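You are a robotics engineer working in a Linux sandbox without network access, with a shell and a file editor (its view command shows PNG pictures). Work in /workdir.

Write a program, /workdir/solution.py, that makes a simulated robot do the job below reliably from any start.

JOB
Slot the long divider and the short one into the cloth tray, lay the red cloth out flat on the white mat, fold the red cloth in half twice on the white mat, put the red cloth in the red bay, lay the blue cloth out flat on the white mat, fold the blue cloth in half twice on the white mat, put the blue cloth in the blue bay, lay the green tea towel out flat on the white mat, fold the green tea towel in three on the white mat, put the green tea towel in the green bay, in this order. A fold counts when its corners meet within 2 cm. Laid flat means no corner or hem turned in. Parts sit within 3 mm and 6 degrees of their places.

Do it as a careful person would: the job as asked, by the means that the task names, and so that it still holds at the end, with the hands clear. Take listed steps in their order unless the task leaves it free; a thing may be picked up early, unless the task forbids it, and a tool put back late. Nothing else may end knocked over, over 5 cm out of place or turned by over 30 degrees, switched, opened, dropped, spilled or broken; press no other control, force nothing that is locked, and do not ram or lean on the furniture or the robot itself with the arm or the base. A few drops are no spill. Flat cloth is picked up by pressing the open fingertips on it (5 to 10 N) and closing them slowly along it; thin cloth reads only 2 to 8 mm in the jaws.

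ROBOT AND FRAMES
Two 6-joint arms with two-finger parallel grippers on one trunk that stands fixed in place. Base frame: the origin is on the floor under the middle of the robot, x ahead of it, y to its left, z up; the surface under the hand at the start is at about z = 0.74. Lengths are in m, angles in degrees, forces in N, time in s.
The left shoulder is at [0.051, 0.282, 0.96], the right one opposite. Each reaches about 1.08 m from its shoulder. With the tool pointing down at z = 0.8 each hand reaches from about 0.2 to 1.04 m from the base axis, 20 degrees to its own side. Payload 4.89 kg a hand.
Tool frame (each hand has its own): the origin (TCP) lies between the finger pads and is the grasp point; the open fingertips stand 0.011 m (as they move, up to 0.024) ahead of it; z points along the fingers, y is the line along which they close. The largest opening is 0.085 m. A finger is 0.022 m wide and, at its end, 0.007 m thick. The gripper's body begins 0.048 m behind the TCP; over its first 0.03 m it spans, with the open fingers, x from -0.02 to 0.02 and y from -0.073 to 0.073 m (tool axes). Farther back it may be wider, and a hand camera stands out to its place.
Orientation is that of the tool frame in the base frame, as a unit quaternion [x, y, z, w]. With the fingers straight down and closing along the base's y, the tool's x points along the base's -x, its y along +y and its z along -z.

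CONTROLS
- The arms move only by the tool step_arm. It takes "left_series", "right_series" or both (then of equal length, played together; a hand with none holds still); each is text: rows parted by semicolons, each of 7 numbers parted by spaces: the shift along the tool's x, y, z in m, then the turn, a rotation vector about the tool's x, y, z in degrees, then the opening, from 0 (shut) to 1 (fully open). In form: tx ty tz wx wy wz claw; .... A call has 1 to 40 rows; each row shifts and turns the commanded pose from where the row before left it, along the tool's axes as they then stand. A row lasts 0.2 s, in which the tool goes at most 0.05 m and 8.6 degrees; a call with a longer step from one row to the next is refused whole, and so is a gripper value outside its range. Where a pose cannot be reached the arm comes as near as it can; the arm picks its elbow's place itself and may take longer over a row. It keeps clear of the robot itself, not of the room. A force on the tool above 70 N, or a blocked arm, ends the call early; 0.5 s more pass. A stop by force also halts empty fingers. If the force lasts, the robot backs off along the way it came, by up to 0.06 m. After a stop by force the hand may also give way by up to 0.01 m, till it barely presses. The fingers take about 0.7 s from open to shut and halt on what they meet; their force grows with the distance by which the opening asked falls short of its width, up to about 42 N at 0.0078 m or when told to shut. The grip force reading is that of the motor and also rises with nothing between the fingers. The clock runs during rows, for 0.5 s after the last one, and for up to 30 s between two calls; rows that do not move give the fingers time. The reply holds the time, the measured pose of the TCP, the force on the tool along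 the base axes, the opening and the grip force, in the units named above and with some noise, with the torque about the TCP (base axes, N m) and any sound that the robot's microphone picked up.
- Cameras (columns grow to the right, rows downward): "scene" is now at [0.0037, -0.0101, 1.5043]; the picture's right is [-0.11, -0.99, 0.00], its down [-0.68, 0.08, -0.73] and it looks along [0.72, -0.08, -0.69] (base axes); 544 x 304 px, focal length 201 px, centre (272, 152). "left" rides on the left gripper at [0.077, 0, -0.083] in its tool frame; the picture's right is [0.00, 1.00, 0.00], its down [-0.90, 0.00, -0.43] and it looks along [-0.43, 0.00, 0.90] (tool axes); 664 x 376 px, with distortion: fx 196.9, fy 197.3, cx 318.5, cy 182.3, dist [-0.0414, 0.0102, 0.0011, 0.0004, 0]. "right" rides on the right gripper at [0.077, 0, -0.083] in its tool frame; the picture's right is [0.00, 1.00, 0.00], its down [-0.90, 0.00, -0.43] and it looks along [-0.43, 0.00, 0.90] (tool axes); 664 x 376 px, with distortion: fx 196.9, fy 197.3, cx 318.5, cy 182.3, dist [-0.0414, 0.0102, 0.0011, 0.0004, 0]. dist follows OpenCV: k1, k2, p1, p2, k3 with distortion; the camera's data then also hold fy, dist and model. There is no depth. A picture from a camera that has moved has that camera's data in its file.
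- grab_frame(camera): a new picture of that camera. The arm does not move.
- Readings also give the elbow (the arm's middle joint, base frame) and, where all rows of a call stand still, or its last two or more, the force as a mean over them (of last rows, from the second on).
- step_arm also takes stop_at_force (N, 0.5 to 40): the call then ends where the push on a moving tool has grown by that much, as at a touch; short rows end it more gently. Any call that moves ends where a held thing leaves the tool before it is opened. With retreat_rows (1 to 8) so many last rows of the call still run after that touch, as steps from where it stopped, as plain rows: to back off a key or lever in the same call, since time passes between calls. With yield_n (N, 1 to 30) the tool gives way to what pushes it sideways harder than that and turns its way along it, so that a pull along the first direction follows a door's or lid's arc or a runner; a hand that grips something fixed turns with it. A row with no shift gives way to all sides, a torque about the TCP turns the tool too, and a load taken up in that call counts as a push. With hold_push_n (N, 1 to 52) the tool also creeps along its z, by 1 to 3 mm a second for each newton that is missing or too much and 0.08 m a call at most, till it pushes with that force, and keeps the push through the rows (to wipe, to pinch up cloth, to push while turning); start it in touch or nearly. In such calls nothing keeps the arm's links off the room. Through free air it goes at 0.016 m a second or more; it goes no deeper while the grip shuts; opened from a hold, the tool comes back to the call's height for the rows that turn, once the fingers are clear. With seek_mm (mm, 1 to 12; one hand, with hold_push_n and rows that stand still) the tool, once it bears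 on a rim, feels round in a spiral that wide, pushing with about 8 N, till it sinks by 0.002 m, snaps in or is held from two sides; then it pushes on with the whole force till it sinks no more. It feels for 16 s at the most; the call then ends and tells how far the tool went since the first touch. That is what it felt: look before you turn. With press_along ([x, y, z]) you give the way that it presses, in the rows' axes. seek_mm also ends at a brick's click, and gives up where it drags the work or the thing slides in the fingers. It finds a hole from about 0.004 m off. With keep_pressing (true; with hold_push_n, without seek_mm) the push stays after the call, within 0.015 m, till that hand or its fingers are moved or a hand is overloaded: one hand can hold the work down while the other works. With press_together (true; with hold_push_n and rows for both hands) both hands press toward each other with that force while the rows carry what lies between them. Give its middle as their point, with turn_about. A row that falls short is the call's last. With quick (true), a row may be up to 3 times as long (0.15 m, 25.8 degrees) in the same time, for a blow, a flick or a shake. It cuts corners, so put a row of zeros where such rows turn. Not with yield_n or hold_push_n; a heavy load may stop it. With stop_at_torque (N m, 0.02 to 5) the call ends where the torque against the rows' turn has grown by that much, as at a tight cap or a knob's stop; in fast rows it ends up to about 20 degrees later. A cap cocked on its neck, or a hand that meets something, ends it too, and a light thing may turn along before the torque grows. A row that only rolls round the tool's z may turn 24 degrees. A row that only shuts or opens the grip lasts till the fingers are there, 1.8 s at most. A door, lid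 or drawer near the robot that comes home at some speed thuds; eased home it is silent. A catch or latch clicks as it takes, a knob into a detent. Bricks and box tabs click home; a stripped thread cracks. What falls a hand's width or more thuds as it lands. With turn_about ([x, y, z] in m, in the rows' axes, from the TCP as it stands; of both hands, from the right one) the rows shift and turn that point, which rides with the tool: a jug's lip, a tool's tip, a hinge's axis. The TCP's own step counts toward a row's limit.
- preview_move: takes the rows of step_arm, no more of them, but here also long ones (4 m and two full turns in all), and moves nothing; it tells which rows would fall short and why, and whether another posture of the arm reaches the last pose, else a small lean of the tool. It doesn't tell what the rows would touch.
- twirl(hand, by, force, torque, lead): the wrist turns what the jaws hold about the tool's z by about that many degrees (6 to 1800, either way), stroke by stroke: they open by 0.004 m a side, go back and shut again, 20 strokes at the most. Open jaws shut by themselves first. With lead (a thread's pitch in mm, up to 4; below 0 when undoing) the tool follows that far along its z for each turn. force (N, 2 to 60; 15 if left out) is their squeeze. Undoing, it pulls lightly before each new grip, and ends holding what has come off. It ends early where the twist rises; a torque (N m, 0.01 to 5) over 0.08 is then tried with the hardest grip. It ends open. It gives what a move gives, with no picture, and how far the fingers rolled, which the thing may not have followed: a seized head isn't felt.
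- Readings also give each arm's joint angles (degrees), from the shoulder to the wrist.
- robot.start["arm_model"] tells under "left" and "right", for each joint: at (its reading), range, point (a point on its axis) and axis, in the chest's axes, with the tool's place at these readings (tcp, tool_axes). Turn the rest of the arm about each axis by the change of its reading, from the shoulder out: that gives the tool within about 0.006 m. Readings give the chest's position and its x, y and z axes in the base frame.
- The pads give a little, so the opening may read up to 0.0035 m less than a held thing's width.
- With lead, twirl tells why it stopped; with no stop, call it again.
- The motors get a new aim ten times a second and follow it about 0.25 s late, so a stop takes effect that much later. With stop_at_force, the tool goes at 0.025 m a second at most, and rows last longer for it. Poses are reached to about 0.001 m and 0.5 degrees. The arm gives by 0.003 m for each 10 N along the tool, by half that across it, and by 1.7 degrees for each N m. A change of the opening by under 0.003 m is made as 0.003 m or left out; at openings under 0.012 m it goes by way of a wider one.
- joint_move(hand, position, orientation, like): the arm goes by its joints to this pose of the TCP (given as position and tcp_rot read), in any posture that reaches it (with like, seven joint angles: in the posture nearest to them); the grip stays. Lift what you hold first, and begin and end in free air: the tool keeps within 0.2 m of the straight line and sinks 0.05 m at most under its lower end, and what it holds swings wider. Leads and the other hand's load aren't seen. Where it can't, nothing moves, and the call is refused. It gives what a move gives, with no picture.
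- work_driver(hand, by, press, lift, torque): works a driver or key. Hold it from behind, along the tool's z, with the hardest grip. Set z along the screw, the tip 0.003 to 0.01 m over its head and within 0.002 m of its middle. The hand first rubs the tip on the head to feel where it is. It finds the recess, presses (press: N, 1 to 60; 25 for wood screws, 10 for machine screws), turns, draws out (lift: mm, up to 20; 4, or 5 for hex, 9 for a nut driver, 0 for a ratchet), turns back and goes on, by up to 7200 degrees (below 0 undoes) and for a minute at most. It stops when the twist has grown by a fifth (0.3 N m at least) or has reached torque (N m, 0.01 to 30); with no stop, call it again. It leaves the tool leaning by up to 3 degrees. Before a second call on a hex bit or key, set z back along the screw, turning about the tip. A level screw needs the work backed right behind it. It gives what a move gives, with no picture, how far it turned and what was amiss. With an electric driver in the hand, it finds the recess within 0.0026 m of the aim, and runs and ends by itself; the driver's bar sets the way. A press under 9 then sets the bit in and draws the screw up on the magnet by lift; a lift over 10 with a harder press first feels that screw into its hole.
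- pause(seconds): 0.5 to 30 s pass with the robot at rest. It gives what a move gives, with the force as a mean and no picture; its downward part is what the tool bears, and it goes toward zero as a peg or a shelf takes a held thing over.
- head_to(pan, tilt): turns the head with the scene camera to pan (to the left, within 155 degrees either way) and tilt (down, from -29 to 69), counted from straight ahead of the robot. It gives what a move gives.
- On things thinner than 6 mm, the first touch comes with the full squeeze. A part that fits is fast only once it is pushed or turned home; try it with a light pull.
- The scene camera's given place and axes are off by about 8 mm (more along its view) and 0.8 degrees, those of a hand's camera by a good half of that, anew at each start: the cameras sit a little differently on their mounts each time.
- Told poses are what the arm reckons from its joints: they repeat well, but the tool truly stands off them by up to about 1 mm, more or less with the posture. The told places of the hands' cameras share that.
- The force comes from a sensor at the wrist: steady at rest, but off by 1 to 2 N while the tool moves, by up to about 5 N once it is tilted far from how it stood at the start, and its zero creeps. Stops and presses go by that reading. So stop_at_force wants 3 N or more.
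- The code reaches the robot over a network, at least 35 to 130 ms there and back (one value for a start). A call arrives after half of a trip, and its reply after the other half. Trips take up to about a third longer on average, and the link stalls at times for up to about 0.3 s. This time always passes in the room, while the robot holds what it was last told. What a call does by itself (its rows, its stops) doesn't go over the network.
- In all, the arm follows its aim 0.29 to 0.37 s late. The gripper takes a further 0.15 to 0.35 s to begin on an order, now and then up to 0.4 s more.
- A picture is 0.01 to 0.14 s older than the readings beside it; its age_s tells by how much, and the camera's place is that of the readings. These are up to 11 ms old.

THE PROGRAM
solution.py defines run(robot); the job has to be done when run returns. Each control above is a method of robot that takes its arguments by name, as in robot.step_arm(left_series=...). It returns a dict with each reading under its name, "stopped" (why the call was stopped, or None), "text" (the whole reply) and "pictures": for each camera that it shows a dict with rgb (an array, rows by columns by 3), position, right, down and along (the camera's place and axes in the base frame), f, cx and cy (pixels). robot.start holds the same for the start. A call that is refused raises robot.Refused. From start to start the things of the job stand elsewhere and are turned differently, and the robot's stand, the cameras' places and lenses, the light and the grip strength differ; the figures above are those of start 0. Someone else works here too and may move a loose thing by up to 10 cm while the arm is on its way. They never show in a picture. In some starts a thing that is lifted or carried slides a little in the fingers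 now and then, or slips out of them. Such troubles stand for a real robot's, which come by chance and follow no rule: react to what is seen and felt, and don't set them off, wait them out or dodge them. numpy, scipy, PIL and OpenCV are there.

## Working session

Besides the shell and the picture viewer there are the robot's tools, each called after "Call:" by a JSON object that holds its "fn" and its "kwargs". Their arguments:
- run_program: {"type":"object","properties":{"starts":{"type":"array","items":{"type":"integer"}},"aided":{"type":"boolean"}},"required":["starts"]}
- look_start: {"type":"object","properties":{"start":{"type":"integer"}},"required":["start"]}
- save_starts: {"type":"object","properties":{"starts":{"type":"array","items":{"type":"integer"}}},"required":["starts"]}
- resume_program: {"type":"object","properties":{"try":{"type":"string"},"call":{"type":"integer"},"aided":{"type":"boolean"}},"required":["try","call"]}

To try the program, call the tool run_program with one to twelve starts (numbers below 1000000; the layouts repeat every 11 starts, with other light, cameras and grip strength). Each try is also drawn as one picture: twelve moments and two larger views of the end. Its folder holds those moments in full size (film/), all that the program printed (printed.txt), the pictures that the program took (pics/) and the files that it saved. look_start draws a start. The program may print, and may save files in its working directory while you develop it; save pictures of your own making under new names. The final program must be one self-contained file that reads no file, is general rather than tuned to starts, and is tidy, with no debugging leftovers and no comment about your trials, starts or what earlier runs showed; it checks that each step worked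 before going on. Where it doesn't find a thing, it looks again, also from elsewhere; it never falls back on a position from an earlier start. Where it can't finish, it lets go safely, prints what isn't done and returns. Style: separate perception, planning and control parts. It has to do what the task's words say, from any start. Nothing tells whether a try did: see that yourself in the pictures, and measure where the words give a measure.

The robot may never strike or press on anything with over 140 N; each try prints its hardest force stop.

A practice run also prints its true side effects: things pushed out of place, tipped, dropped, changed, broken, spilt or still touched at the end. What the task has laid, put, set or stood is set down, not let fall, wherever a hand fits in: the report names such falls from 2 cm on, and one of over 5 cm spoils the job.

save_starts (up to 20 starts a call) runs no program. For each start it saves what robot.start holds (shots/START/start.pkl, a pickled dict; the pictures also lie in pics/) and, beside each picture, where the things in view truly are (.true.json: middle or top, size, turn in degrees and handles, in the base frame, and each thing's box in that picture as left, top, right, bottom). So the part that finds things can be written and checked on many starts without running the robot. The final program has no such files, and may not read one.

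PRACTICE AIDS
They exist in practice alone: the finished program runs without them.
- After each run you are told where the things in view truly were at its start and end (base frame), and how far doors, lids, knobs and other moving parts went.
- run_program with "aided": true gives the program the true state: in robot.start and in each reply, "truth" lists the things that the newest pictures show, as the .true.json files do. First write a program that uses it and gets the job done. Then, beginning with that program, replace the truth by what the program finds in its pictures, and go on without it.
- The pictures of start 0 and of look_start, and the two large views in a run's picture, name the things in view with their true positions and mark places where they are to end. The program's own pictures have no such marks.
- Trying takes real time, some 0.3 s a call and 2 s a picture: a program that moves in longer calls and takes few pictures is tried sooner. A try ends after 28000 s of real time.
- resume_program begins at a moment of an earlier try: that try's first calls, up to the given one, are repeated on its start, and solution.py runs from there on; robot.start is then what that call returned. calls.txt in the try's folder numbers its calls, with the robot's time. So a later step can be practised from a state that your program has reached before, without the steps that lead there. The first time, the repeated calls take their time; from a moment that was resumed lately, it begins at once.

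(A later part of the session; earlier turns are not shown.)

```bash
cd /workdir; cat dev/p3b_cloth.py dev/p3c_moves.py
```

```text
# --- Holds on cloth ------------------------------------------------------------------

LAYER = 0.001           # the thickness of one layer of cloth
ONE_PLY = 0.0029        # a ridge of a single layer reads less than this in the jaws


@dataclass
class Cloth:
    """A cloth with its sizes (long, short): flat, and after each fold."""
    name: str
    colour: str
    sizes: tuple

    @property
    def size(self):
        return self.sizes[0]

    @property
    def square(self):
        return self.size[0] == self.size[1]

    def openness(self, outline):
        return outline.area / (self.size[0] * self.size[1])


HALVED_TWICE = ((0.245, 0.245), (0.245, 0.1225), (0.1225, 0.1225))
CLOTHS = (Cloth("red cloth", "red", HALVED_TWICE), Cloth("blue cloth", "blue", HALVED_TWICE),
          Cloth("green tea towel", "green", ((0.345, 0.245), (0.245, 0.115))))


@dataclass
class Pinch:
    """How cloth is pinched up: how far inside its edge, from what opening, sliding how far inwards, pressing how hard."""
    inset: float
    claw: float
    slide: float
    press: float
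    layers: int = 1


HEM_PINCH = Pinch(0.015, 0.45, 0.015, 7.0)
TOP_PINCH = Pinch(0.03, 0.3, 0.0, 2.5)          # takes only the upper of two layers
DEEP_PINCH = Pinch(0.028, 0.55, 0.0, 8.0)
CORNER_PINCH = Pinch(0.026, 0.45, 0.0, 6.0)
CREASE_PINCH = Pinch(0.018, 0.4, 0.0, 6.0)
DOUBLE_PINCH = Pinch(0.046, 0.45, 0.0, 7.0, layers=2)
STACK_PINCH = Pinch(0.032, 0.5, 0.0, 10.0, layers=3)


@dataclass
class Hold:
    """One or two places by which to lift a cloth, so that it hangs by drop and can be drawn down towards outward."""
    kind: str
    places: tuple
    outward: np.ndarray
    drop: float
    pinch: Pinch
    promise: float = 1.0

    @property
    def ridge(self):
        return self.outward if self.kind == "corner" else left_of(self.outward)

    @property
    def middle(self):
        return np.mean(self.places, axis=0)


def edge_hold(outline, first, last, cloth, pinch):
    """The Hold by both ends of a stretch of the outline, promising by how straight that is; None if it cannot be a hem."""
    edge = outline.stretch(first, last)
    span, inward = length(edge[-1] - edge[0]), left_of(unit(edge[-1] - edge[0]))
    depths = (edge - edge[0]) @ inward
    if span < 0.12 or len(edge) * 0.001 > 1.35 * span or abs(depths).max() > 0.045:
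        return None
    places = []
    for run in (edge[14:60], edge[:-14][::-1][:46]):
        roomy = outline.covers(run + (pinch.inset + 0.02) * inward)
        places.append(run[np.argmax(roomy) if roomy.any() else -1] + pinch.inset * inward)
    drop = cloth.size[span > cloth.size[1] + 0.015] - pinch.inset
    return Hold("hem", tuple(places), -inward, drop, pinch, np.interp(-depths.min(), [0.01, 0.04], [1, 0.15]))


def hem_holds(outline, cloth, pinch):
    """Holds by two vertices that may be neighbouring corners, or by one and a place along its hem."""
    def like_hem(span, hem):
        return np.interp(span / hem, [0.5, 0.8, 0.98, 1.05], [0.25, 1, 1, 0.03])

    vertices, (long, short), holds = outline.vertices(), cloth.size, []
    for a, b in itertools.permutations(vertices, 2):
        hold, span = edge_hold(outline, a.index, b.index, cloth, pinch), length(b.at - a.at)
        if hold:
            fits = max(0.8 * like_hem(span, short), like_hem(span, long) * (cloth.square or span > short + 0.005))
            hold.promise *= a.likeness * b.likeness * fits
            holds.append(hold)
    for vertex, ends in itertools.product(vertices, ((0, 185), (-185, 0))):
        hold = edge_hold(outline, vertex.index + ends[0], vertex.index + ends[1], cloth, pinch)
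        if hold:
            hold.promise *= 0.2 * vertex.likeness
            holds.append(hold)
    return holds


def corner_holds(outline, cloth, promise):
    """Holds with one hand by a vertex; the cloth then hangs out to its opposite corner."""
    cells, holds = outline.inner(0.001), []
    for vertex in outline.vertices():
        outward = unit(vertex.at - cells[np.linalg.norm(cells - vertex.at, axis=1) < 0.04].mean(axis=0))
        holds.append(Hold("corner", (vertex.at - CORNER_PINCH.inset * outward,), outward, np.hypot(*cloth.size) - 0.03,
                          CORNER_PINCH, promise * vertex.likeness))
    return holds


def crease_hold(corners, share, drop):
    """The Hold by both ends of a crease that runs across a cloth at this share of the way from its first side."""
    a0, a1, b1, b0 = corners
    ends = a0 + share * (b0 - a0), a1 + share * (b1 - a1)
    along = unit(ends[1] - ends[0])
    return Hold("crease", (ends[0] + CREASE_PINCH.inset * along, ends[1] - CREASE_PINCH.inset * along), left_of(along),
                drop, CREASE_PINCH)


def side_facing(corners, direction):
    """The middle and the outward normal of that side of a shape which faces this way."""
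    ends = np.roll(corners, -1, axis=0)
    k = int(np.argmax([-left_of(unit(b - a)) @ direction for a, b in zip(corners, ends)]))
    return (corners[k] + ends[k]) / 2, -left_of(unit(ends[k] - corners[k]))


def lies_in_bay(outline, cloth, bay):
    """Whether a cloth lies folded between the walls of its bay."""
    x, y, _ = abs(bay.inverse() @ np.c_[outline.points, np.zeros(len(outline.points))]).max(axis=0)
    return x < TRAY_HALF / 2 + 0.004 and y < TRAY_HALF / (1 + cloth.square) + 0.004 and lies_as(outline, cloth.sizes[-1], 0.018)


# --- Moves with cloth ----------------------------------------------------------------

def nearest_leg(points, place):
    """The index of the point that comes next for something at this place on the way through the points."""
    misses = [length(place - a) + length(b - place) - length(b - a) for a, b in zip(points, points[1:])]
    return int(np.argmin(misses)) + 1 if misses and min(misses) < 0.01 else 0


@dataclass
class Step:
    """Where the hands that hold a cloth are: their middle, the fingertips' height, how far they have turned and swung."""
    middle: np.ndarray
    z: float
    spin: float = 0.0
    tilt: tuple = (0.0, 0.0)


@dataclass
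class Course:
    """The steps up to where a cloth hangs and the steps down from there."""
    cost: float
    rise: list
    fall: list


@dataclass
class Move:
    """A hold with the poses in which the hands pinch it and the course along which they take it."""
    hold: Hold
    rig: "Rig"
    course: Course
    cost: float


@dataclass
class Comb:
    """One hand holds a cloth down while the other one's shut fingertips sweep along the stroke with this press."""
    spots: dict
    sweeper: str
    stroke: np.ndarray
    press: float


@dataclass
class Slide:
    """One hand presses on a cloth and takes it over the table through these poses."""
    side: str
    poses: list
    spin: float


class Rig:
    """The hands that hold a cloth, moved as one."""

    def __init__(self, reach, spots):
        self.reach, self.spots = reach, spots
        self.middle = np.mean([pose.p[:2] for pose in spots.values()], axis=0)
        self.span = 2 * length(next(iter(spots.values())).p[:2] - self.middle)

    def widened(self, span):
        return Rig(self.reach, {side: spot.shifted(at_height(unit(spot.p[:2] - self.middle) * (span - self.span) / 2, 0))
                                for side, spot in self.spots.items()})

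    def attitude(self, side, step):
        return swung(step.tilt) @ turn(UP, step.spin) @ self.spots[side].R

    def poses(self, step):
        """The hands' poses, leant where they must be, or None if the arms cannot take them."""
        poses = {}
        for side, spot in self.spots.items():
            xy = step.middle + turn(UP, step.spin)[:2, :2] @ (spot.p[:2] - self.middle)
            pose = Pose(at_height(xy, step.z), self.attitude(side, step))
            for _ in range(2):
                pose = pose and self.reach.lean(side, Pose(at_height(xy, step.z + touch_height(pose.R)), pose.R), 0.008)
            if pose is None:
                return None
            poses[side] = pose
        return poses if len(poses) == 1 or self.reach.apart(poses) > 0.018 else None

    def path(self, steps):
        """The poses for a list of steps, or None if one cannot be taken or a wrist would overturn."""
        path, last = [], None
        for step in steps:
            poses = self.poses(step)
            if poses is None:
                return None
            rolls = np.array([self.reach.arms[s].posture(p).wrist_roll for s, p in poses.items()])
            if last is not None and abs(rolls - last).max() > 120:
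                return None
            path.append(poses)
            last = rolls
        return path


def carried(start, goal, z, spin):
    """Steps at one height from one place to another while turning."""
    count = max(2, int(abs(spin) / 20) + 1, int(length(goal - start) / 0.08) + 1)
    return [Step(start + (goal - start) * k / count, z, spin * k / count) for k in range(1, count + 1)]


class ClothPlanner:
    """Chooses how the hands pinch a hold and along which course they take it."""

    def __init__(self, reach, bench):
        self.reach, self.bench = reach, bench

    def place_for(self, cloth):
        """Where on the mat a cloth is best worked: drawn to the left where the left arm would else have far to go."""
        room = (self.bench.mat_size[1] - cloth.size[0]) / 2 - 0.008
        return self.bench.mat + np.clip(-0.15 - self.bench.mat[1], 0, room) * heading(self.bench.yaw + 90)[:2]

    def pinch_poses(self, side, place, hold):
        """(cost, pose, posture) for pinching up the ridge of a hold at one of its places, the best first."""
        found, z = [], self.bench.height_at(place) + LAYER * (hold.pinch.layers - 1)
        skews = (0,) if hold.kind in ("crease", "stack") else (0, 12, -12, 24, -24)
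        for skew, flip, pitch in itertools.product(skews, (0, 180), (0, 10, -10, 20, -20, 30, -30, 40, -40)):
            R = tool_down(bearing(hold.ridge) + skew + flip, pitch)
            pose = Pose(at_height(place, z + touch_height(R, hold.pinch.claw)), R)
            if self.reach.fits(side, pose) and self.reach.fits(side, pose.backed(0.05)):
                posture = self.reach.arms[side].posture(pose)
                found.append(((skew / 25) ** 2 + (pitch / 35) ** 2 + (posture.wrist_roll / 400) ** 2, pose, posture))
        return sorted(found, key=lambda option: option[0])

    def pinch_choices(self, hold, sides):
        """(cost, poses, wrist rolls) for the given hands at the places of a hold, the best first."""
        places = dict(zip(sides, hold.places))
        options = [self.pinch_poses(side, place, hold)[:36] for side, place in places.items()]
        choices = []
        for both in itertools.product(*options):
            if len(both) == 1 or gap_between(both[0][2], both[1][2]) > 0.025:
                choices.append((sum(o[0] for o in both), dict(zip(places, (o[1] for o in both))),
                                np.array([o[2].wrist_roll for o in both])))
        return sorted(choices, key=lambda choice: choice[0])

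    def fit(self, hold, courses, tries=3, leeway=50.0):
        """The cheapest Move along one of these courses, or None; leaning a hand by leeway at the end costs 1."""
        best = None
        for sides in itertools.permutations(SIDES, len(hold.places)):
            choices = self.pinch_choices(hold, sides)
            for course in sorted(courses, key=lambda course: course.cost):
                last = course.fall[-1]
                for pinch_cost, spots, _ in [c for c in choices if abs(c[2] + last.spin).max() < 175][:tries]:
                    if best and course.cost + pinch_cost >= best.cost:
                        break
                    rig = Rig(self.reach, spots)
                    path = rig.path(course.fall[::-1]) and rig.path(course.rise + course.fall)
                    if path:
                        leaning = max(p.angle_to(Pose(p.p, rig.attitude(s, last))) for s, p in path[-1].items())
                        total = course.cost + pinch_cost + (leaning / leeway) ** 2
                        if best is None or total < best.cost:
                            best = Move(hold, rig, course, total)
        return best

    def widest(self, move, span):
        """The rig of a move widened as far towards this span as its course allows."""
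        rigs = (move.rig.widened(trial) for trial in np.arange(span, move.rig.span, -0.025))
        return next((rig for rig in rigs if rig.path(move.course.rise[-1:] + move.course.fall)), move.rig)

    def laying(self, hold, body, centre, draws):
        """Courses that lift a cloth, turn it and draw it down round this centre; draws gives the cost of each bearing.

        Drawn away from the robot, it is pulled up over the table's edge, which strips open what is tucked under.
        """
        bench, z, hang, both = self.bench, self.bench.mat_z, hold.drop - 0.01, len(hold.places) == 2
        top = z + hang + 0.03
        over = np.array([np.clip(body[0], bench.edge_x + 0.08, bench.mat[0]), body[1]])
        over = (over + hold.middle) / 2 if over[0] < hold.middle[0] else over
        rise = [Step(hold.middle + (over - hold.middle) * k ** 2, z + (top - z) * k) for k in (0.15, 0.4, 0.7, 1.0)]
        for (draw, cost), aside in itertools.product(draws.items(), (0.0, 0.04)):
            spin, ahead = wrap(bench.yaw + draw - bearing(hold.outward)), heading(bench.yaw + draw)[:2]
            stripped = both and abs(draw) <= 30
            end = centre + [0, aside] + ahead * (hold.drop / 2 - 0.018)
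            start = end - ahead * ((end[0] - bench.edge_x + 0.06) / ahead[0] if stripped else hang + 0.07 * both)
            tray_side = min(start[1], end[1]) - 0.12 * abs(ahead[0])
            start, end = (place + [0, max(0.0, bench.mat[1] - 0.17 - tray_side)] for place in (start, end))
            down, run, knee = (0.07, 0.15, 0.08) if stripped else (-0.012, 0.03 + 0.07 * both, 0.028)
            fall = [Step(start, z + hang - down, spin)]
            fall += [Step(place, height, spin) for place, height in zip(np.linspace(start + ahead * run, end - 0.04 * ahead, 4),
                                                                        np.linspace(z + hang - knee, z + 0.022, 4))]
            if abs(spin) < 150 or not both:
                yield Course(cost + 10 * aside + (spin / 150) ** 2, rise,
                             carried(over, start, top, spin) + fall + [Step(end, z + 0.009, spin)])

    def halving(self, hold, centre):
        """Courses that lift a cloth by a crease through its middle and drape it so that it lies round this centre."""
        z, middle, hang = self.bench.mat_z, hold.middle, hold.drop
        for sign, roll in itertools.product((1, -1), (50, 35)):
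            ahead = sign * hold.outward
            end = centre + ahead * hang / 2
            start = end - ahead * (hang + 0.05)
            rise = [Step(middle, z + hang + 0.025)] + carried(middle, start, z + hang + 0.025, 0.0)
            fall = [Step(start + ahead * run, z + height, 0.0, -ahead * roll * share) for run, height, share in
                    ((0.015, hang - 0.003, 0.3), (0.095, hang - 0.04, 0.6), (hang + 0.05, 0.008, 1.0))]
            yield Course((50 - roll) / 15, rise, fall)

    def pleating(self, hold):
        """Courses that lift a crease a third of the way along a cloth and lay it on the far hem, which stays down."""
        z, middle, ahead, free = self.bench.mat_z, hold.middle, hold.outward, hold.drop
        for roll in (50, 35):
            steps = [Step(middle + ahead * (2 * free * run + 0.024 * np.sin(np.radians(roll * share))),
                          z + free * height, 0.0, -ahead * roll * share)
                     for run, height, share in ((0.04, 0.2, 0), (0.2, 0.6, 0), (0.42, 0.86, 0.2), (0.6, 0.82, 0.4),
                                                (0.8, 0.54, 0.7), (0.94, 0.26, 0.9), (1.0, 0.08, 1))]
            yield Course((50 - roll) / 15, steps[:-1], steps[-1:])

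    def stowing(self, hold, bay, draws):
        """Courses that hang a folded cloth over the rim of a bay and draw it in along one of these bearings."""
        z, middle, hang = bay.p[2], hold.middle, hold.drop
        top = z + PLATE_HEIGHT + hang + 0.03
        for draw in draws:
            spin, ahead = wrap(bearing(bay.R[:, 0]) + draw - bearing(hold.outward)), heading(bearing(bay.R[:, 0]) + draw)[:2]
            end = bay.p[:2] + ahead * (hang / 2 - 0.008)
            start = end - ahead * (hang + 0.05)
            over = middle - hold.outward * min(hang / 2, 0.06)
            for spin in (spin, spin - np.sign(spin) * 360):
                rise = [Step(middle + (over - middle) * k ** 2, z + (top - z) * k) for k in (0.15, 0.5, 1.0)]
                fall = [Step(start + ahead * run, z + height, spin) for run, height in
                        ((0.0, hang + 0.02), (0.07, hang - 0.004), (hang + 0.027, 0.066), (hang + 0.05, 0.011))]
                yield Course((spin / 200) ** 2, rise + carried(over, start, top, spin), fall)

    def pressing_poses(self, side, place, yaws, tilts):
        """(cost, pose, posture) for shut fingertips on a place, the best first; yaws gives the cost of each bearing."""
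        found = []
        for (yaw, cost), tilt in itertools.product(yaws.items(), tilts):
            R = tilted(yaw, tilt)
            pose = Pose(at_height(place, self.bench.height_at(place) + touch_height(R, 0.0)), R)
            if self.reach.fits(side, pose) and self.reach.fits(side, pose.backed(0.05)):
                posture = self.reach.arms[side].posture(pose)
                found.append((cost + (length(tilt) / 25) ** 2 + (posture.wrist_roll / 300) ** 2, pose, posture))
        return sorted(found, key=lambda option: option[0])[:24]

    def combing(self, outline, flaw, press):
        """The Comb that sweeps outwards over a flaw, or None."""
        out, options = flaw.outward, []
        start = flaw.at - max(flaw.depth + 0.03, 0.07 * (flaw.kind == "hem")) * out
        stroke = at_height(flaw.at + (flaw.depth + 0.012) * out - start, 0)
        across = {bearing(out) + flip + skew: (skew / 40) ** 2 for flip in (90, -90) for skew in (0, 20, -20, 45, -45)}
        for (pinner, sweeper), away in itertools.product(itertools.permutations(SIDES), (0.16, 0.13, 0.1)):
            if outline.covers(start - (away + 0.015) * out):
                far = {side: unit(start - self.reach.arms[side].base[:2]) for side in SIDES}
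                pins = self.pressing_poses(pinner, start - away * out, dict.fromkeys(range(0, 360, 45), 0.0),
                                           [0 * out, 18 * out, 30 * out, 20 * far[pinner], 35 * far[pinner]])
                sweeps = self.pressing_poses(sweeper, start, across, [0 * out, -15 * out, 15 * far[sweeper], 30 * far[sweeper]])
                options += [(0.4 * pin[0] + sweep[0], {pinner: pin[1], sweeper: sweep[1]}, sweeper) for sweep in sweeps
                            if self.reach.fits(sweeper, sweep[1].shifted(stroke))
                            for pin in pins if gap_between(pin[2], sweep[2]) > 0.025]
        return Comb(*min(options, key=lambda option: option[0])[1:], stroke, press) if options else None

    def sliding(self, place, along, steps):
        """The Slide that starts at a place, with the fingers open along this bearing, and goes through the steps, or None."""
        z, options = self.bench.height_at(place) + touch_height(tool_down(), 1.0), []
        for side, flip in itertools.product(SIDES, (90, -90)):
            poses = [Pose(at_height(step.middle, z), tool_down(along + flip + step.spin)) for step in [Step(place, z)] + steps]
            rolls = np.array([self.reach.arms[side].posture(pose).wrist_roll for pose in poses])
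            if all(self.reach.fits(side, pose) for pose in poses) and abs(np.diff(rolls)).max() < 120:
                options.append((abs(rolls).max() / 600 + length(place - self.reach.arms[side].base[:2]), side, poses))
        return Slide(*min(options, key=lambda option: option[0])[1:], steps[-1].spin) if options else None

    def askew(self, corners, cloth):
        """The least turn that squares a cloth with the mat, its long side along the mat's."""
        return wrap(self.bench.yaw + 90 - long_bearing(corners), 90 if cloth.square else 180)

    def shifting(self, corners, centre, spin=0.0):
        """The Slide that takes a cloth to this centre while turning it, or None."""
        middle = corners.mean(axis=0)
        return self.sliding(middle, long_bearing(corners), carried(middle, centre, 0.0, spin))

    def overhanging(self, corners, cloth, flaw):
        """The Slide that takes a flaw out over the table's edge and back, or None; only a square cloth bears turning."""
        bench, middle = self.bench, corners.mean(axis=0)
        facing = wrap(bench.yaw + 180 - bearing(flaw.outward))
        spin = np.sign(facing) * max(0.0, abs(facing) - 20 * (flaw.kind == "corner")) * cloth.square
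        if abs(facing - spin) > 60:
            return None
        place, spun = middle - 0.025 * flaw.outward, turn(UP, spin)[:2, :2]
        inside = bench.mat + [0.02, 0] + spun @ (place - middle)
        tip = spun @ (flaw.at - flaw.depth * flaw.outward - place)
        outside = np.array([max(bench.edge_x - 0.035 - tip[0], bench.edge_x + 0.055), inside[1]])
        last = spin + self.askew((corners - middle) @ spun.T, cloth)
        home = self.place_for(cloth) + turn(UP, last)[:2, :2] @ (place - middle)
        steps = carried(place, inside, 0.0, spin) + [Step(outside, 0.0, spin), Step(inside, 0.0, spin), Step(home, 0.0, last)]
        return self.sliding(place, long_bearing(corners), steps)

    def first_fold(self, corners, cloth):
        """The Move that halves a flat square cloth or lays a long one in three, or None."""
        moves, corners = [], long_side_first(corners)
        for k in range(4) if cloth.square else (1, 3):
            shape = np.roll(corners, -k, axis=0)
            run = side_lengths(shape)[1::2].mean()
            if cloth.square:
                hold = crease_hold(shape, 1 / 2, run / 2 - 0.016)
                moves.append(self.fit(hold, list(self.halving(hold, self.place_for(cloth))), tries=8))
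            else:
                hold = crease_hold(shape, 1 / 3, run / 3 - 0.016)
                moves.append(self.fit(hold, list(self.pleating(hold)), tries=12))
        return min(filter(None, moves), key=lambda move: move.cost, default=None)

    def second_fold(self, corners, crease):
        """The Move that halves a cloth again whose first crease faces this way, or None."""
        edge, facing = side_facing(corners, -crease)
        run, moves = side_lengths(long_side_first(corners))[::2].mean(), []
        for way in (1, -1):
            hold = Hold("crease", (edge - DOUBLE_PINCH.inset * facing,), way * left_of(facing), run / 2 - 0.016, DOUBLE_PINCH)
            moves.append(self.fit(hold, list(self.halving(hold, self.bench.mat)), tries=8))
        return min(filter(None, moves), key=lambda move: move.cost, default=None)

    def into_bay(self, corners, cloth, crease, bay):
        """The Move that takes a folded cloth to its bay, a square by its last crease and a long one by an end, or None."""
        moves = []
        for way in [crease] if cloth.square else [left_of(crease), -left_of(crease)]:
            edge, facing = side_facing(corners, way)
            drop = length(edge - side_facing(corners, -way)[0]) - STACK_PINCH.inset - 0.013
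            hold = Hold("stack", (edge - STACK_PINCH.inset * facing,), facing, drop, STACK_PINCH)
            moves.append(self.fit(hold, list(self.stowing(hold, bay, (0,) if cloth.square else (90, -90))), tries=18, leeway=10))
        return min(filter(None, moves), key=lambda move: move.cost, default=None)

    def parting(self, outline, other, park):
        """(Move, pin) for one hand to take another cloth off towards park while the other holds this one down, or None."""
        bench, grips, pins = self.bench, other.inner(0.02), outline.inner(0.018)
        gaps = np.array([length(place - outline.nearest(place)) for place in grips])
        place = grips[np.argmin(abs(gaps - 0.045) + 0.1 * np.linalg.norm(grips - outline.centre, axis=1))]
        away = unit(park - outline.nearest(place))
        goal = place + away * max(0.13, (park - place) @ away)
        hold = Hold("corner", (place,), -away, 0.1, CORNER_PINCH)
        course = Course(0.0, [Step(place + 0.06 * away, bench.mat_z + 0.06)],
                        carried(place + 0.06 * away, goal, bench.mat_z + 0.14, 0.0) + [Step(goal, bench.mat_z + 0.045)])
        for apart, side in itertools.product((0.13, 0.16, 0.2), SIDES):
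            pin = pins[np.argmin(abs(np.linalg.norm(pins - place, axis=1) - apart) + 0.3 * (pins - place) @ away)]
            holding = self.pressing_poses(other_side(side), pin, dict.fromkeys(range(0, 360, 45), 0.0), [0 * away, 20 * away])
            for (_, spot, posture), (_, pose, held) in itertools.product(self.pinch_poses(side, place, hold)[:20], holding):
                rig = Rig(self.reach, {side: spot})
                path = gap_between(posture, held) > 0.025 and rig.path(course.rise + course.fall)
                if path and all(self.reach.apart({**poses, other_side(side): pose}) > 0.02 for poses in path):
                    return Move(hold, rig, course, 0.0), {other_side(side): pose}
        return None

    def over_tray(self, outline, tray):
        """A pose of the right hand over that part of a cloth on the tray which lies farthest from walls and dividers."""
        places = outline.inner(0.02)
        x, y, _ = (tray.inverse() @ np.c_[places, np.zeros(len(places))]).T
        free = np.minimum.reduce([abs(x), abs(np.maximum(abs(x), abs(y)) - TRAY_HALF), np.where(x < 0, abs(y), 1.0)])
        place = at_height(places[np.argmax(free)], tray.p[2] + 0.1)
        poses = [Pose(place, tool_down(yaw)) for yaw in (0, 45, -45, 90, -90)]
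        return next((pose for pose in poses if self.reach.fits("right", pose.raised(-0.08))), poses[0])
```

```bash
cd /workdir; cat dev/p4_ctl.py dev/p4b_mover.py dev/p6_job.py
```

```text
# ======================================================================================
# Control
# ======================================================================================

ROW_SHIFT, ROW_TURN, ROW_TIME, MAX_ROWS = 0.048, 8.4, 0.2, 40
ARM_STIFFNESS = 3300.0      # N for each m that the tool is pressed down


class Hands:
    """The two arms: turns poses into rows, plays them and keeps the newest readings."""

    def __init__(self, robot):
        self.robot = robot
        self.state = dict(robot.start)
        self.claw = {s: min(1.0, self.opening(s) / MAX_OPENING) for s in SIDES}
        self.mount = {s: None for s in SIDES}

    def pose(self, side):
        return Pose(np.array(self.state[side + "_position"], float),
                    Rotation.from_quat(self.state[side + "_tcp_rot"]).as_matrix())

    def poses(self):
        return {side: self.pose(side) for side in SIDES}

    def opening(self, side):
        return float(self.state[side + "_opening"])

    def force(self, side):
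        return np.array(self.state[side + "_force"], float)

    def torque(self, side):
        return np.array(self.state[side + "_ft_torque"], float)

    def call(self, control, **arguments):
        try:
            reply = getattr(self.robot, control)(**arguments)
        except self.robot.Refused as refusal:
            raise Setback(f"the robot refused a move: {refusal}") from None
        self.state.update(reply)
        return reply

    def look(self, camera):
        return Picture(self.call("grab_frame", camera=camera)["pictures"][camera], self.mount.get(camera))

    def wait(self, seconds):
        self.call("pause", seconds=seconds)

    def play(self, tracks, **options):
        """Plays, for each hand, a list of (pose, claw) with one entry a row; returns why it stopped, or None."""
        rows = {}
        for side, track in tracks.items():
            here, rows[side] = self.pose(side), []
            for pose, claw in track:
                step = here.inverse() @ pose
                spin = Rotation.from_matrix(step.R).as_rotvec(degrees=True)
                rows[side].append(" ".join(f"{v:.5f}" for v in (*step.p, *spin, np.clip(claw, 0, 1))))
                here = pose
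        count = len(next(iter(rows.values())))
        for first in range(0, count, MAX_ROWS):
            series = {side + "_series": "; ".join(r[first:first + MAX_ROWS]) for side, r in rows.items()}
            reply = self.call("step_arm", **series, **options)
            for side, track in tracks.items():
                self.claw[side] = track[min(first + MAX_ROWS, count) - 1][1]
            if reply["stopped"]:
                return reply["stopped"]
        return None

    def move(self, *legs, **options):
        """Moves through legs; each is a dict of a pose and a claw ("left", "left_claw", ...), "speed" or "rows"."""
        sides = [s for s in SIDES if any(s in leg or s + "_claw" in leg for leg in legs)]
        here = {s: (self.pose(s), self.claw[s]) for s in sides}
        tracks = {s: [] for s in sides}
        stride = 2.9 if options.get("quick") else 1.0
        for leg in legs:
            goal = {s: (leg.get(s, here[s][0]), leg.get(s + "_claw", here[s][1])) for s in sides}
            shift = min(ROW_SHIFT * stride, leg.get("speed", 1.0) * ROW_TIME)
            count = max(leg.get("rows", 1), *(int(np.ceil(max(
                length(goal[s][0].p - here[s][0].p) / shift,
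                here[s][0].angle_to(goal[s][0]) / (ROW_TURN * stride)))) for s in sides))
            for s in sides:
                (a, claw_a), (b, claw_b) = here[s], goal[s]
                tracks[s] += [(a.towards(b, k / count), claw_a + (claw_b - claw_a) * k / count)
                              for k in range(1, count + 1)]
            here = goal
        return self.play(tracks, **options)

    def nudge(self, steps, **options):
        """Plays, for each hand, rows of (shift in the base frame, claw), counted from the commanded pose."""
        tracks = {}
        for side, rows in steps.items():
            shifts = np.cumsum([shift for shift, _ in rows], axis=0)
            tracks[side] = [(self.pose(side).shifted(shift), claw) for shift, (_, claw) in zip(shifts, rows)]
        return self.play(tracks, **options)


class Mover:
    """Planned motion of the hands through free air."""

    def __init__(self, hands, reach):
        self.hands, self.reach = hands, reach

    def legs(self, goal, start=None, **extra):
        points = self.reach.route(start or self.hands.poses(), goal)
        if points is None:
            raise Setback("there is no free way for the hands")
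        return [dict(point, **extra) for point in points]

    def go(self, goal, settle=False, **extra):
        stopped = self.hands.move(*self.legs(goal, **extra), *[dict(rows=2)] * settle)
        if stopped:
            raise Setback(f"a move was cut short: {stopped}")

    def rest_pose(self, side):
        y = 0.36 if side == "left" else max(-0.36, self.reach.wall_y + 0.22)
        return Pose(np.array([0.48, y, 1.02]), tool_down(0))

    def rest(self, *sides):
        self.go({side: self.rest_pose(side) for side in sides})

    def look_at(self, side, target, bearings, **how):
        """A list with a picture of the target from this hand, or an empty one if it has no place to look from."""
        pose = self.reach.viewpoint(side, target, bearings, self.hands.pose(other_side(side)), **how)
        if pose is None:
            return []
        self.go({side: pose}, settle=True, **{side + "_claw": 1.0})
        return [self.hands.look(side)]

    def touch(self, spots, claw, slack=0.0):
        """Brings the fingertips down on their spots, whose height may be off by slack; returns how hard each hand then presses."""
        hands, still = self.hands, np.zeros(3)
        above = {s: self.reach.lean(s, pose.backed(0.05).raised(0.04), 0.004) or pose.backed(0.05) for s, pose in spots.items()}
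        if len(spots) == 1:
            self.rest(other_side(*spots))
        hands.move(*self.legs(above, **{s + "_claw": claw for s in spots}), {s: p.backed(0.05) for s, p in spots.items()},
                   dict({s: p.raised(0.012 + slack) for s, p in spots.items()}, speed=0.12), dict(rows=4))
        zero = {s: hands.force(s)[2] for s in spots}
        sink = {s: spots[s].p - hands.pose(s).p + (slack + 0.0001) * UP for s in spots}
        for _ in range(5 + int(2000 * slack)):
            hands.nudge({s: [(0.7 * sink[s], claw), (0.3 * sink[s], claw)] + [(still, claw)] * 3 for s in spots})
            push = {s: hands.force(s)[2] - zero[s] for s in spots}
            sink = {s: -0.001 * UP * (push[s] < 1.0) for s in spots}
            if min(push.values()) >= 1.0:
                break
        return push


def mat_views(hands, mover, bench):
    """Pictures of the mat from several sides and heights, for each hand."""
    reach, views = mover.reach, {side: [] for side in SIDES}
    mover.rest("left")
    for side in SIDES[::-1]:
        base = reach.arms[side].base[:2]
        out = unit(bench.mat - base)
        radius = min(length(bench.mat - base) - 0.02, 0.82)
        for yaw, height, tilt, back, aside in ((-115, 0.30, 0, 0, 0), (-45, 0.13, 0, 0, -0.12), (-20, 0.15, 0, 0, 0.12),
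                                               (20, 0.26, 28, 0.1, 0), (115, 0.2, 0, 0, 0)):
            place = at_height(base + (radius - back) * out + [0, aside], bench.mat_z + height)
            pose = reach.lean(side, Pose(place, tilted(reach.outward(side, place) + yaw, tilt * out)))
            if pose:
                mover.go({side: pose}, settle=True, **{side + "_claw": 1.0})
                views[side].append(hands.look(side))
        mover.rest(side)
    return views


def survey(hands, mover):
    """Finds the mat from high above, then calibrates the hands' cameras on it; returns the Bench."""
    for aside in (None, 0.0, -0.12, 0.12):
        if aside is not None:
            mover.go({side: Pose(np.array([0.55, aside + y, 1.1]), tool_down(0)) for side, y in zip(SIDES, (0.15, -0.2))})
        bench = find_mat([hands.look(side) for side in SIDES])
        if bench is None:
            continue
        mover.reach.wall_y = bench.mat[1] - WALL_FROM_MAT
        mounts, bench, misfit = calibrate(mat_views(hands, mover, bench), bench)
        if misfit < 0.001:
            hands.mount = mounts
            mover.reach.wall_y = bench.mat[1] - WALL_FROM_MAT
            return bench
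    raise Setback("the white mat was not found")


# ======================================================================================
# The job
# ======================================================================================

def run(robot):
    hands = Hands(robot)
    chest = np.array(robot.start["chest position"])
    mover = Mover(hands, Reach({side: ArmModel(robot.start["arm_model"][side], chest) for side in SIDES}))
    to_do = [f"slot in the {divider.name}" for divider in DIVIDERS]
    to_do += [f"lay out, fold and stow the {cloth.name}" for cloth in CLOTHS]
    try:
        bench = survey(hands, mover)
        tray = Tray(mover, bench)
        dividers, cloths = DividerHandler(hands, mover, bench, tray), ClothHandler(hands, mover, bench, tray)
        for divider in DIVIDERS:
            dividers.slot(divider)
            to_do.pop(0)
        for cloth in CLOTHS:
            cloths.put_away(cloth)
            to_do.pop(0)
    except Setback as setback:
        print(f"Stopped because {setback}. Not done: {'; '.join(to_do)}.")
    try:
        mover.rest(*SIDES)
    except Setback as setback:
        print(f"The hands stay where they are because {setback}.")
```

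```bash
cd /workdir; cat dev/p5_cloth.py dev/p3d_strategy.py
```

```text
PIN_PRESS, COMB_PIN_PRESS, SLIDE_PRESS = 14.0, 8.0, 6.0


class ClothHands:
    """What the hands do with cloth: pinch it, take it along a course, comb it and slide it."""

    def __init__(self, hands, mover):
        self.hands, self.mover = hands, mover

    def holding(self, sides, least=0.0006):
        return all(self.hands.opening(side) > least for side in sides)

    def close_along(self, spots, push, pinch, outward):
        """The rows with which hands that touch the cloth press on it and close along it.

        The press is eased before the last squeeze, which could otherwise drive the cloth into the mat.
        """
        rows, claws = {}, np.linspace(pinch.claw, 0.1, max(3, int(pinch.claw / 0.08)))
        for side, pose in spots.items():
            sway = 0.0013 * unit(pose.R[:, 0] * [1, 1, 0])
            rises = np.diff(finger_reach(claws)) * abs(pose.R[2, 2])
            closing = [(at_height(-outward * pinch.slide / len(rises), rise), claw) for rise, claw in zip(rises, claws[1:])]
            closing += [(0 * UP, 0.1)] * 2
            rows[side] = [((push[side] - pinch.press) / ARM_STIFFNESS * UP, pinch.claw), (0 * UP, pinch.claw)]
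            rows[side] += [(shift + sway * (-1) ** k, claw) for k, (shift, claw) in enumerate(closing)]
            rows[side] += [((pinch.press - 0.5) / ARM_STIFFNESS * UP - sway * (len(closing) % 2), 0.0), (0 * UP, 0.0)]
        return rows

    def pinch(self, move, pin=None):
        """Pinches up the hold of a move, while another hand may press down at pin; True if each hand then holds cloth."""
        spots, pinch = move.rig.spots, move.hold.pinch
        push = self.mover.touch({**spots, **(pin or {})}, pinch.claw)
        for side in pin or ():
            self.hands.nudge({side: [((push[side] - PIN_PRESS) / ARM_STIFFNESS * UP, pinch.claw)]})
        self.hands.nudge(self.close_along(spots, push, pinch, move.hold.outward))
        return self.holding(spots)

    def let_go(self, sides, claw=0.6):
        away = {side: self.hands.pose(side).backed(0.06) for side in sides}
        self.hands.move({side + "_claw": claw for side in sides}, dict(rows=1), away)

    def follow(self, path, speed):
        """Takes the hands along a path; goes on with one hand if the other loses its hold. False if both have."""
        hands, first = self.hands, next(iter(path[0]))
        for _ in range(3):
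            stopped = hands.move(*[dict(poses, speed=speed) for poses in path])
            if not any(self.holding([side]) for side in path[0]):
                return False
            if not stopped:
                break
            path = path[nearest_leg([poses[first].p for poses in path], hands.pose(first).p):]
        return True

    def stretch(self, move, widest):
        """Draws the hands apart till the hem between them is taut; returns the Rig as it then is."""
        hands = self.hands
        taut = hands.move(dict(widest.poses(move.course.rise[-1]), speed=0.02), stop_at_force=3)
        return move.rig.widened(length((hands.pose("left").p - hands.pose("right").p)[:2]) - 0.004 * bool(taut))

    def lift_and_lay(self, move, widest):
        """Lifts a cloth, stretches it and lays it down; returns where it was let go and whether a hand held
        several layers, or None if it did not come up."""
        hands, rig, course = self.hands, move.rig, move.course
        if not (self.pinch(move) and self.follow(rig.path(course.rise), 0.18)):
            return self.let_go(rig.spots)
        layered = max(hands.opening(side) for side in rig.spots) > ONE_PLY
        if widest.span > rig.span + 0.004 and self.holding(rig.spots):
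            rig = self.stretch(move, widest)
        self.follow(rig.path(course.fall) or move.rig.path(course.fall), 0.15)
        places = [hands.pose(side).p[:2] for side in rig.spots]
        self.release(move)
        return places, layered

    def release(self, move):
        self.let_go(move.rig.spots)

    def drape(self, move):
        """Lifts a cloth by a crease and lays it down folded; the fingers slip off the crease barely open."""
        hands, sides = self.hands, move.rig.spots
        if not (self.pinch(move) and self.holding(sides, ONE_PLY * (move.hold.pinch.layers > 1))):
            return self.let_go(sides, 0.45)
        self.follow(move.rig.path(move.course.rise + move.course.fall), 0.12)
        hands.move(dict(rows=1), {side + "_claw": 0.15 for side in sides},
                   dict({side: hands.pose(side).backed(0.035).raised(0.004) for side in sides}, speed=0.1),
                   {side: hands.pose(side).backed(0.04).raised(0.07) for side in sides})

    def carry(self, move, pin=None):
        """Takes a cloth along a course and lets go of it; False if the fingers did not get all its layers."""
        sides = move.rig.spots
        held = self.pinch(move, pin) and self.holding(sides, ONE_PLY * (move.hold.pinch.layers > 1))
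        if held:
            self.follow(move.rig.path(move.course.rise + move.course.fall), 0.12)
        self.let_go([*sides, *(pin or ())], 0.4)
        return held

    def comb(self, comb):
        hands, push = self.hands, self.mover.touch(comb.spots, 0.0)
        count, rows = int(length(comb.stroke) / 0.008), {}
        for side in comb.spots:
            press, stroke = (comb.press, comb.stroke) if side == comb.sweeper else (COMB_PIN_PRESS, 0 * UP)
            rows[side] = [(shift, 0.0) for shift in [(push[side] - press) / ARM_STIFFNESS * UP, 0 * UP] + [stroke / count] * count]
        hands.nudge(rows)
        hands.move({side: hands.pose(side).backed(0.06) for side in comb.spots})

    def slide(self, slide):
        hands, side = self.hands, slide.side
        self.mover.touch({side: slide.poses[0]}, 1.0)
        z = hands.pose(side).p[2]
        hands.move(*[{side: Pose(at_height(pose.p, z), pose.R), "speed": 0.1} for pose in slide.poses[1:]], dict(rows=1),
                   hold_push_n=SLIDE_PRESS)
        hands.move({side: hands.pose(side).raised(0.06)})

    def fish(self, side, above, goal):
        """Feels down from a pose for cloth at an unknown height, pinches it up and lowers it at goal."""
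        hands = self.hands
        self.mover.rest(other_side(side))
        self.mover.go({side: above}, **{side + "_claw": STACK_PINCH.claw})
        hands.move({side: above.raised(TABLE_Z - above.p[2])}, stop_at_force=4)
        hands.nudge(self.close_along({side: above}, {side: 4.0}, STACK_PINCH, np.zeros(2)))
        if self.holding([side]):
            way = [above.raised(0.2), goal.raised(above.p[2] + 0.2 - goal.p[2]), goal]
            self.follow([{side: self.mover.reach.lean(side, pose) or pose} for pose in way], 0.12)
        self.let_go([side], STACK_PINCH.claw)


ROUNDS = 70     # how often a cloth is looked at and handled to spread it before it is given up


class ClothHandler:
    """Spreads, folds and stows the cloths, looking after each step at what came of it."""

    def __init__(self, hands, mover, bench, tray):
        self.hands, self.mover, self.bench, self.tray = hands, mover, bench, tray
        self.reach, self.work = mover.reach, ClothHands(hands, mover)
        self.planner = ClothPlanner(self.reach, bench)
        self.chance = np.random.default_rng(0)
        self.waiting = list(CLOTHS)     # the cloths that are not yet in their bays
        self.expected = None            # where the cloth in work should lie
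        self.pictures = []
        self.rounds = 0

    def view(self, at):
        """Takes a picture with each hand from over this place."""
        goal = {}
        for side, aside in zip(SIDES, (0.135, -0.135)):
            for pull in (0.0, 0.06, 0.12, 0.2):
                place = at + [0, aside] + pull * unit(self.reach.arms[side].base[:2] - at)
                goal[side] = self.reach.lean(side, Pose(at_height(place, self.bench.mat_z + 0.29), tool_down(0)))
                if goal[side] and length(yaw_and_tilt(goal[side].R)[1]) < 25:
                    break
        self.mover.go({s: pose or self.mover.rest_pose(s) for s, pose in goal.items()}, settle=True, left_claw=1, right_claw=1)
        self.pictures = [self.hands.look(side) for side in SIDES]

    def outline_of(self, cloth, near, layers=1):
        """The outline of a cloth outside the tray in the newest pictures, or None."""
        to_tray = self.tray.pose.inverse()
        return find_outline(self.pictures, cloth.colour, near, self.bench.mat_z + 0.002 + LAYER * layers,
                            lambda points: abs(to_tray @ points)[..., :2].max(axis=-1) < TRAY_HALF + 0.003)

    def find(self, cloth, layers=1):
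        """The outline of a cloth, looked for where it is expected, then round the mat, and at last in the tray."""
        places = [self.bench.mat + shift for shift in ([0, 0.32], [0, 0], [0, 0.5], [0.18, 0.15])]
        for at in places if self.expected is None else [self.expected] + places:
            for _ in range(3):
                self.view(at)
                outline = self.outline_of(cloth, at, layers)
                if outline is None or (outline.whole and length(outline.centre - at) < 0.13):
                    break
                at = np.maximum(outline.centre, [self.bench.edge_x + 0.08, -np.inf])
            if outline:
                self.expected = np.maximum(outline.centre, [self.bench.edge_x + 0.08, -np.inf])
                return outline
        self.fetch_from_tray(cloth)
        raise Setback(f"the {cloth.name} was not found")

    def in_the_way(self, cloth, outline, other):
        """Whether another cloth lies where this one is worked, or touches it and so may be caught in it."""
        inside = abs(self.bench.local(other.points) - self.bench.local(self.planner.place_for(cloth))) < np.flip(cloth.size) / 2
        touching = min(length(point - outline.nearest(point)) for point in other.points[::4]) < 0.008
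        return touching or inside.all(axis=1).any()

    def make_room(self, cloth, outline, others):
        """Takes another cloth that is in the way off to the left; returns whether there was one."""
        for name, other in others.items():
            park = self.bench.mat + [-0.04, 0.33 if name == self.waiting[1].name and len(others) > 1 else 0.44]
            plan = self.in_the_way(cloth, outline, other) and self.planner.parting(outline, other, park)
            if plan:
                self.work.carry(*plan)
                return True
        return False

    def spread(self, cloth):
        """Lays a cloth out flat on the mat; returns its outline."""
        spreading, partings = Spreading(self.planner, cloth, self.chance), 0
        while self.rounds < ROUNDS:
            self.rounds += 1
            outline = self.find(cloth)
            others = {c.name: seen for c in self.waiting if c is not cloth and (seen := self.outline_of(c, outline.centre))}
            if spreading.set_down and self.make_room(cloth, outline, others):
                partings += 1
                if partings > 3:
                    raise Impasse(f"the {cloth.name} is caught in another cloth and does not come free")
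                continue
            step = spreading.next_step(outline, list(others.values()))
            if step is None:
                return outline
            if isinstance(step, Comb):
                self.work.comb(step)
                continue
            if isinstance(step, Slide):
                self.work.slide(step)
            elif laid := self.work.lift_and_lay(step, self.planner.widest(step, cloth.size[0] - 0.02)):
                spreading.lifted(*laid)
                partings = 0
            else:
                spreading.missed += step.hold.places
                continue
            self.expected = self.planner.place_for(cloth)
        raise Setback(f"the {cloth.name} does not come to lie flat")

    def shift(self, outline, shift):
        corners = outline.quad()
        slide = self.planner.shifting(corners, corners.mean(axis=0) + shift)
        if slide:
            self.work.slide(slide)

    def fold(self, cloth, outline, number, crease):
        """Makes a cloth's first or second fold; returns its outline and the way that the new crease faces."""
        before, after = cloth.sizes[number:number + 2]
        for _ in range(4):
            corners = outline.quad()
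            move = self.planner.second_fold(corners, crease) if number else self.planner.first_fold(corners, cloth)
            if move:
                self.work.drape(move)
            else:
                self.shift(outline, 0.03 * unit([0.5, 0.0] - outline.centre))
            outline = self.find(cloth, 2 + number)
            if move and lies_as(outline, after):
                return outline, unit(move.course.fall[-1].middle - move.course.rise[-1].middle)
            if not lies_as(outline, before) or (number == 0 and find_flaws(outline, before, 0.005)):
                break
        raise Setback(f"a fold of the {cloth.name} went amiss")

    def look_into_bay(self, cloth):
        """The outline of what lies of a cloth in and round its bay, seen from straight above, or None."""
        bay = self.tray.bay(cloth.colour)
        self.pictures = self.mover.look_at("right", bay.p, [0, 20, -20, 45, -45], distance=0.3, steepness=88)
        return self.pictures and find_outline(self.pictures, cloth.colour, bay.p, bay.p[2] + 0.006)

    def fetch_from_tray(self, cloth):
        """Takes a cloth that lies in or on the tray back to the mat."""
        self.mover.rest("left")
        outline = self.look_into_bay(cloth)
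        if outline and outline.area > 1.6 * np.prod(LABEL_SIZE):
            above = self.planner.over_tray(outline, self.tray.pose)
            self.expected = self.bench.mat
            self.work.fish("right", above, Pose(at_height(self.bench.mat, self.bench.mat_z + 0.06), above.R))

    def stow(self, cloth, outline, crease):
        """Puts a folded cloth into its bay."""
        for _ in range(4):
            room = self.bench.mat_size / 2 - abs(self.bench.local(outline.box())).max(axis=0)
            if room.min() < -0.01:
                self.shift(outline, (0.02 - room.min()) * unit(self.bench.mat - outline.centre))
            else:
                self.mover.rest("left")
                self.tray.look([c.colour for c in self.waiting])
                move = self.planner.into_bay(outline.quad(), cloth, crease, self.tray.bay(cloth.colour))
                if move is None:
                    raise Setback(f"the {cloth.colour} bay is out of reach")
                if self.work.carry(move):
                    stowed = self.look_into_bay(cloth)
                    if stowed and lies_in_bay(stowed, cloth, self.tray.bay(cloth.colour)):
                        return
                    self.fetch_from_tray(cloth)
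                    break
            outline = self.find(cloth, 4)
            if not lies_as(outline, cloth.sizes[-1]):
                break
        raise Setback(f"the {cloth.name} did not come to lie folded in its bay")

    def put_away(self, cloth):
        """Spreads, folds and stows one cloth, beginning anew where a step goes amiss."""
        self.expected, self.rounds, troubles = None, 0, []
        while self.rounds < ROUNDS and len(troubles) < 20:
            try:
                outline, crease = self.spread(cloth), None
                for number in range(len(cloth.sizes) - 1):
                    outline, crease = self.fold(cloth, outline, number, crease)
                self.stow(cloth, outline, crease)
                return self.waiting.remove(cloth)
            except Impasse:
                raise
            except Setback as setback:
                troubles.append(setback)
                self.regroup(setback)
        raise troubles[-1]

    def regroup(self, setback):
        low = [side for side in SIDES if self.hands.pose(side).p[2] < TABLE_Z + 0.12 or self.hands.claw[side] < 0.1]
        if low:
            self.work.let_go(low)


# --- Spreading -----------------------------------------------------------------------

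NEARLY_FLAT, FLAT = 0.78, 0.93      # shares of a cloth's area that its outline covers
HEM_DRAWS = {0: 0.0, 25: 0.7, -25: 0.7, -90: 0.9, 90: 1.0, 180: 1.0}
CORNER_DRAWS = {-90: 0.0, -60: 0.3, -120: 0.3, 90: 0.5, 0: 0.8}


class Spreading:
    """Chooses, round by round, what is done next to a cloth that does not yet lie flat in its place."""

    def __init__(self, planner, cloth, chance):
        self.planner, self.cloth, self.chance = planner, cloth, chance
        self.history = []       # how open the cloth lay in each round
        self.stale = 0          # rounds since it last lay more open
        self.set_down = []      # where the hands last let go of it
        self.missed = []        # where pinches have caught nothing since then
        self.layered = False    # whether a hand then held several layers
        self.remedies = []      # (kind, bearing) of what was tried on its flaws since then
        self.flawed = np.inf    # the summed depth of those flaws
        self.shifts = 0

    def lifted(self, places, layered):
        self.set_down, self.layered = places, layered
        self.missed, self.remedies, self.flawed, self.shifts = [], [], np.inf, 0

    def next_step(self, outline, others):
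        """A Move, Comb or Slide, or None if the cloth lies flat in its place; others are the other cloths' outlines."""
        cloth, planner, openness = self.cloth, self.planner, self.cloth.openness(outline)
        self.stale = 0 if openness > max(self.history[-3:], default=0.0) + 0.03 else self.stale + 1
        self.history.append(openness)
        corners = outline.quad()
        askew, centre = planner.askew(corners, cloth), planner.place_for(cloth)
        if openness < NEARLY_FLAT or (abs(askew) > 30 and not cloth.square):
            return self.lift(outline, others)
        leeway = np.interp(sum(past > FLAT - 0.03 for past in self.history), [6, 16], [0, 0.007])
        flaws = find_flaws(outline, cloth.size, leeway)
        flat = not flaws and openness > FLAT - 4 * leeway
        astray = max(abs(askew) / 8, length(corners.mean(axis=0) - centre) / 0.018)
        if astray > (1 if flat else 3) and self.shifts < 3:
            self.shifts += 1
            return planner.shifting(corners, centre, askew) or self.lift(outline, others)
        if flat and astray < 2:
            return None
        return self.remedy(outline, flaws) or self.lift(outline, others)

    def remedy(self, outline, flaws):
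        """A way not yet tried to undo the deepest flaws while the cloth stays on the table, or None."""
        flawed = sum(flaw.depth for flaw in flaws)
        if flawed < self.flawed - 0.01:
            self.remedies, self.flawed = self.remedies[-1:], flawed
        flaws = sorted(flaws, key=lambda flaw: -flaw.depth * (1.5 if flaw.kind == "corner" else 1.0))
        for flaw, kind in ((flaw, kind) for some in (flaws[:1], flaws[1:2]) for kind in ("comb", "overhang") for flaw in some):
            facing = bearing(flaw.outward)
            if len(self.remedies) >= 4 or any(kind == k and abs(wrap(facing - b)) < 35 for k, b in self.remedies):
                continue
            if kind == "comb":
                step = self.planner.combing(outline, flaw, self.comb_press(flaw))
            else:
                step = self.planner.overhanging(outline.quad(), self.cloth, flaw)
            if step:
                self.remedies.append((kind, facing))
                if kind == "overhang":
                    self.remedies = [(k, b + step.spin) for k, b in self.remedies]
                return step
        return None

    def comb_press(self, flaw):
        return -3.0 if flaw.kind == "corner" else 1.5

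    def holds(self, outline, others):
        """The holds worth trying; the longer the cloth has not opened, the more chance has a say in their promise."""
        cloth, openness = self.cloth, self.history[-1]
        heaped = openness < 0.33 or not self.planner.bench.on_mat(outline.centre, 0.02)
        pinch = DEEP_PINCH if len(self.missed) > 1 else HEM_PINCH
        if self.layered and self.stale and not self.missed and self.chance.random() < 0.5:
            pinch = TOP_PINCH
        holds = corner_holds(outline, cloth, 1.0 if heaped else 0.02 * (1 + self.stale * (openness < NEARLY_FLAT)))
        holds += hem_holds(outline, cloth, pinch) if self.set_down or not heaped else []
        for hold in holds:
            def among(places):
                return [any(length(place - other) < 0.04 for other in places) for place in hold.places]

            hold.promise *= 0.15 ** all(among(self.set_down)) * 0.5 ** sum(among(self.missed))
            room = min((length(place - other.nearest(place)) for place in hold.places for other in others), default=1.0)
            hold.promise *= np.interp(room, [0.03, 0.06], [0.05, 1.0])
            hold.promise *= 0.5 if openness > NEARLY_FLAT and hold.drop > cloth.size[1] else 1.0
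            hold.promise *= np.exp(self.chance.normal(0, 0.1 + 0.1 * min(self.stale, 8)))
        return sorted(holds, key=lambda hold: -hold.promise)

    def courses(self, hold, outline):
        draws = HEM_DRAWS if hold.kind == "hem" else CORNER_DRAWS
        return list(self.planner.laying(hold, outline.centre, self.planner.place_for(self.cloth), draws))

    def lift(self, outline, others):
        """The Move that promises most for lifting the cloth and laying it out anew."""
        best, worth = None, 0.0
        for hold in self.holds(outline, others):
            if hold.promise <= worth:
                break
            move = self.planner.fit(hold, self.courses(hold, outline), tries=2)
            if move and hold.promise * np.exp(-0.3 * move.cost) > worth:
                best, worth = move, hold.promise * np.exp(-0.3 * move.cost)
        if best is None:
            raise Setback(f"no hold on the {self.cloth.name} is within reach")
        return best
```

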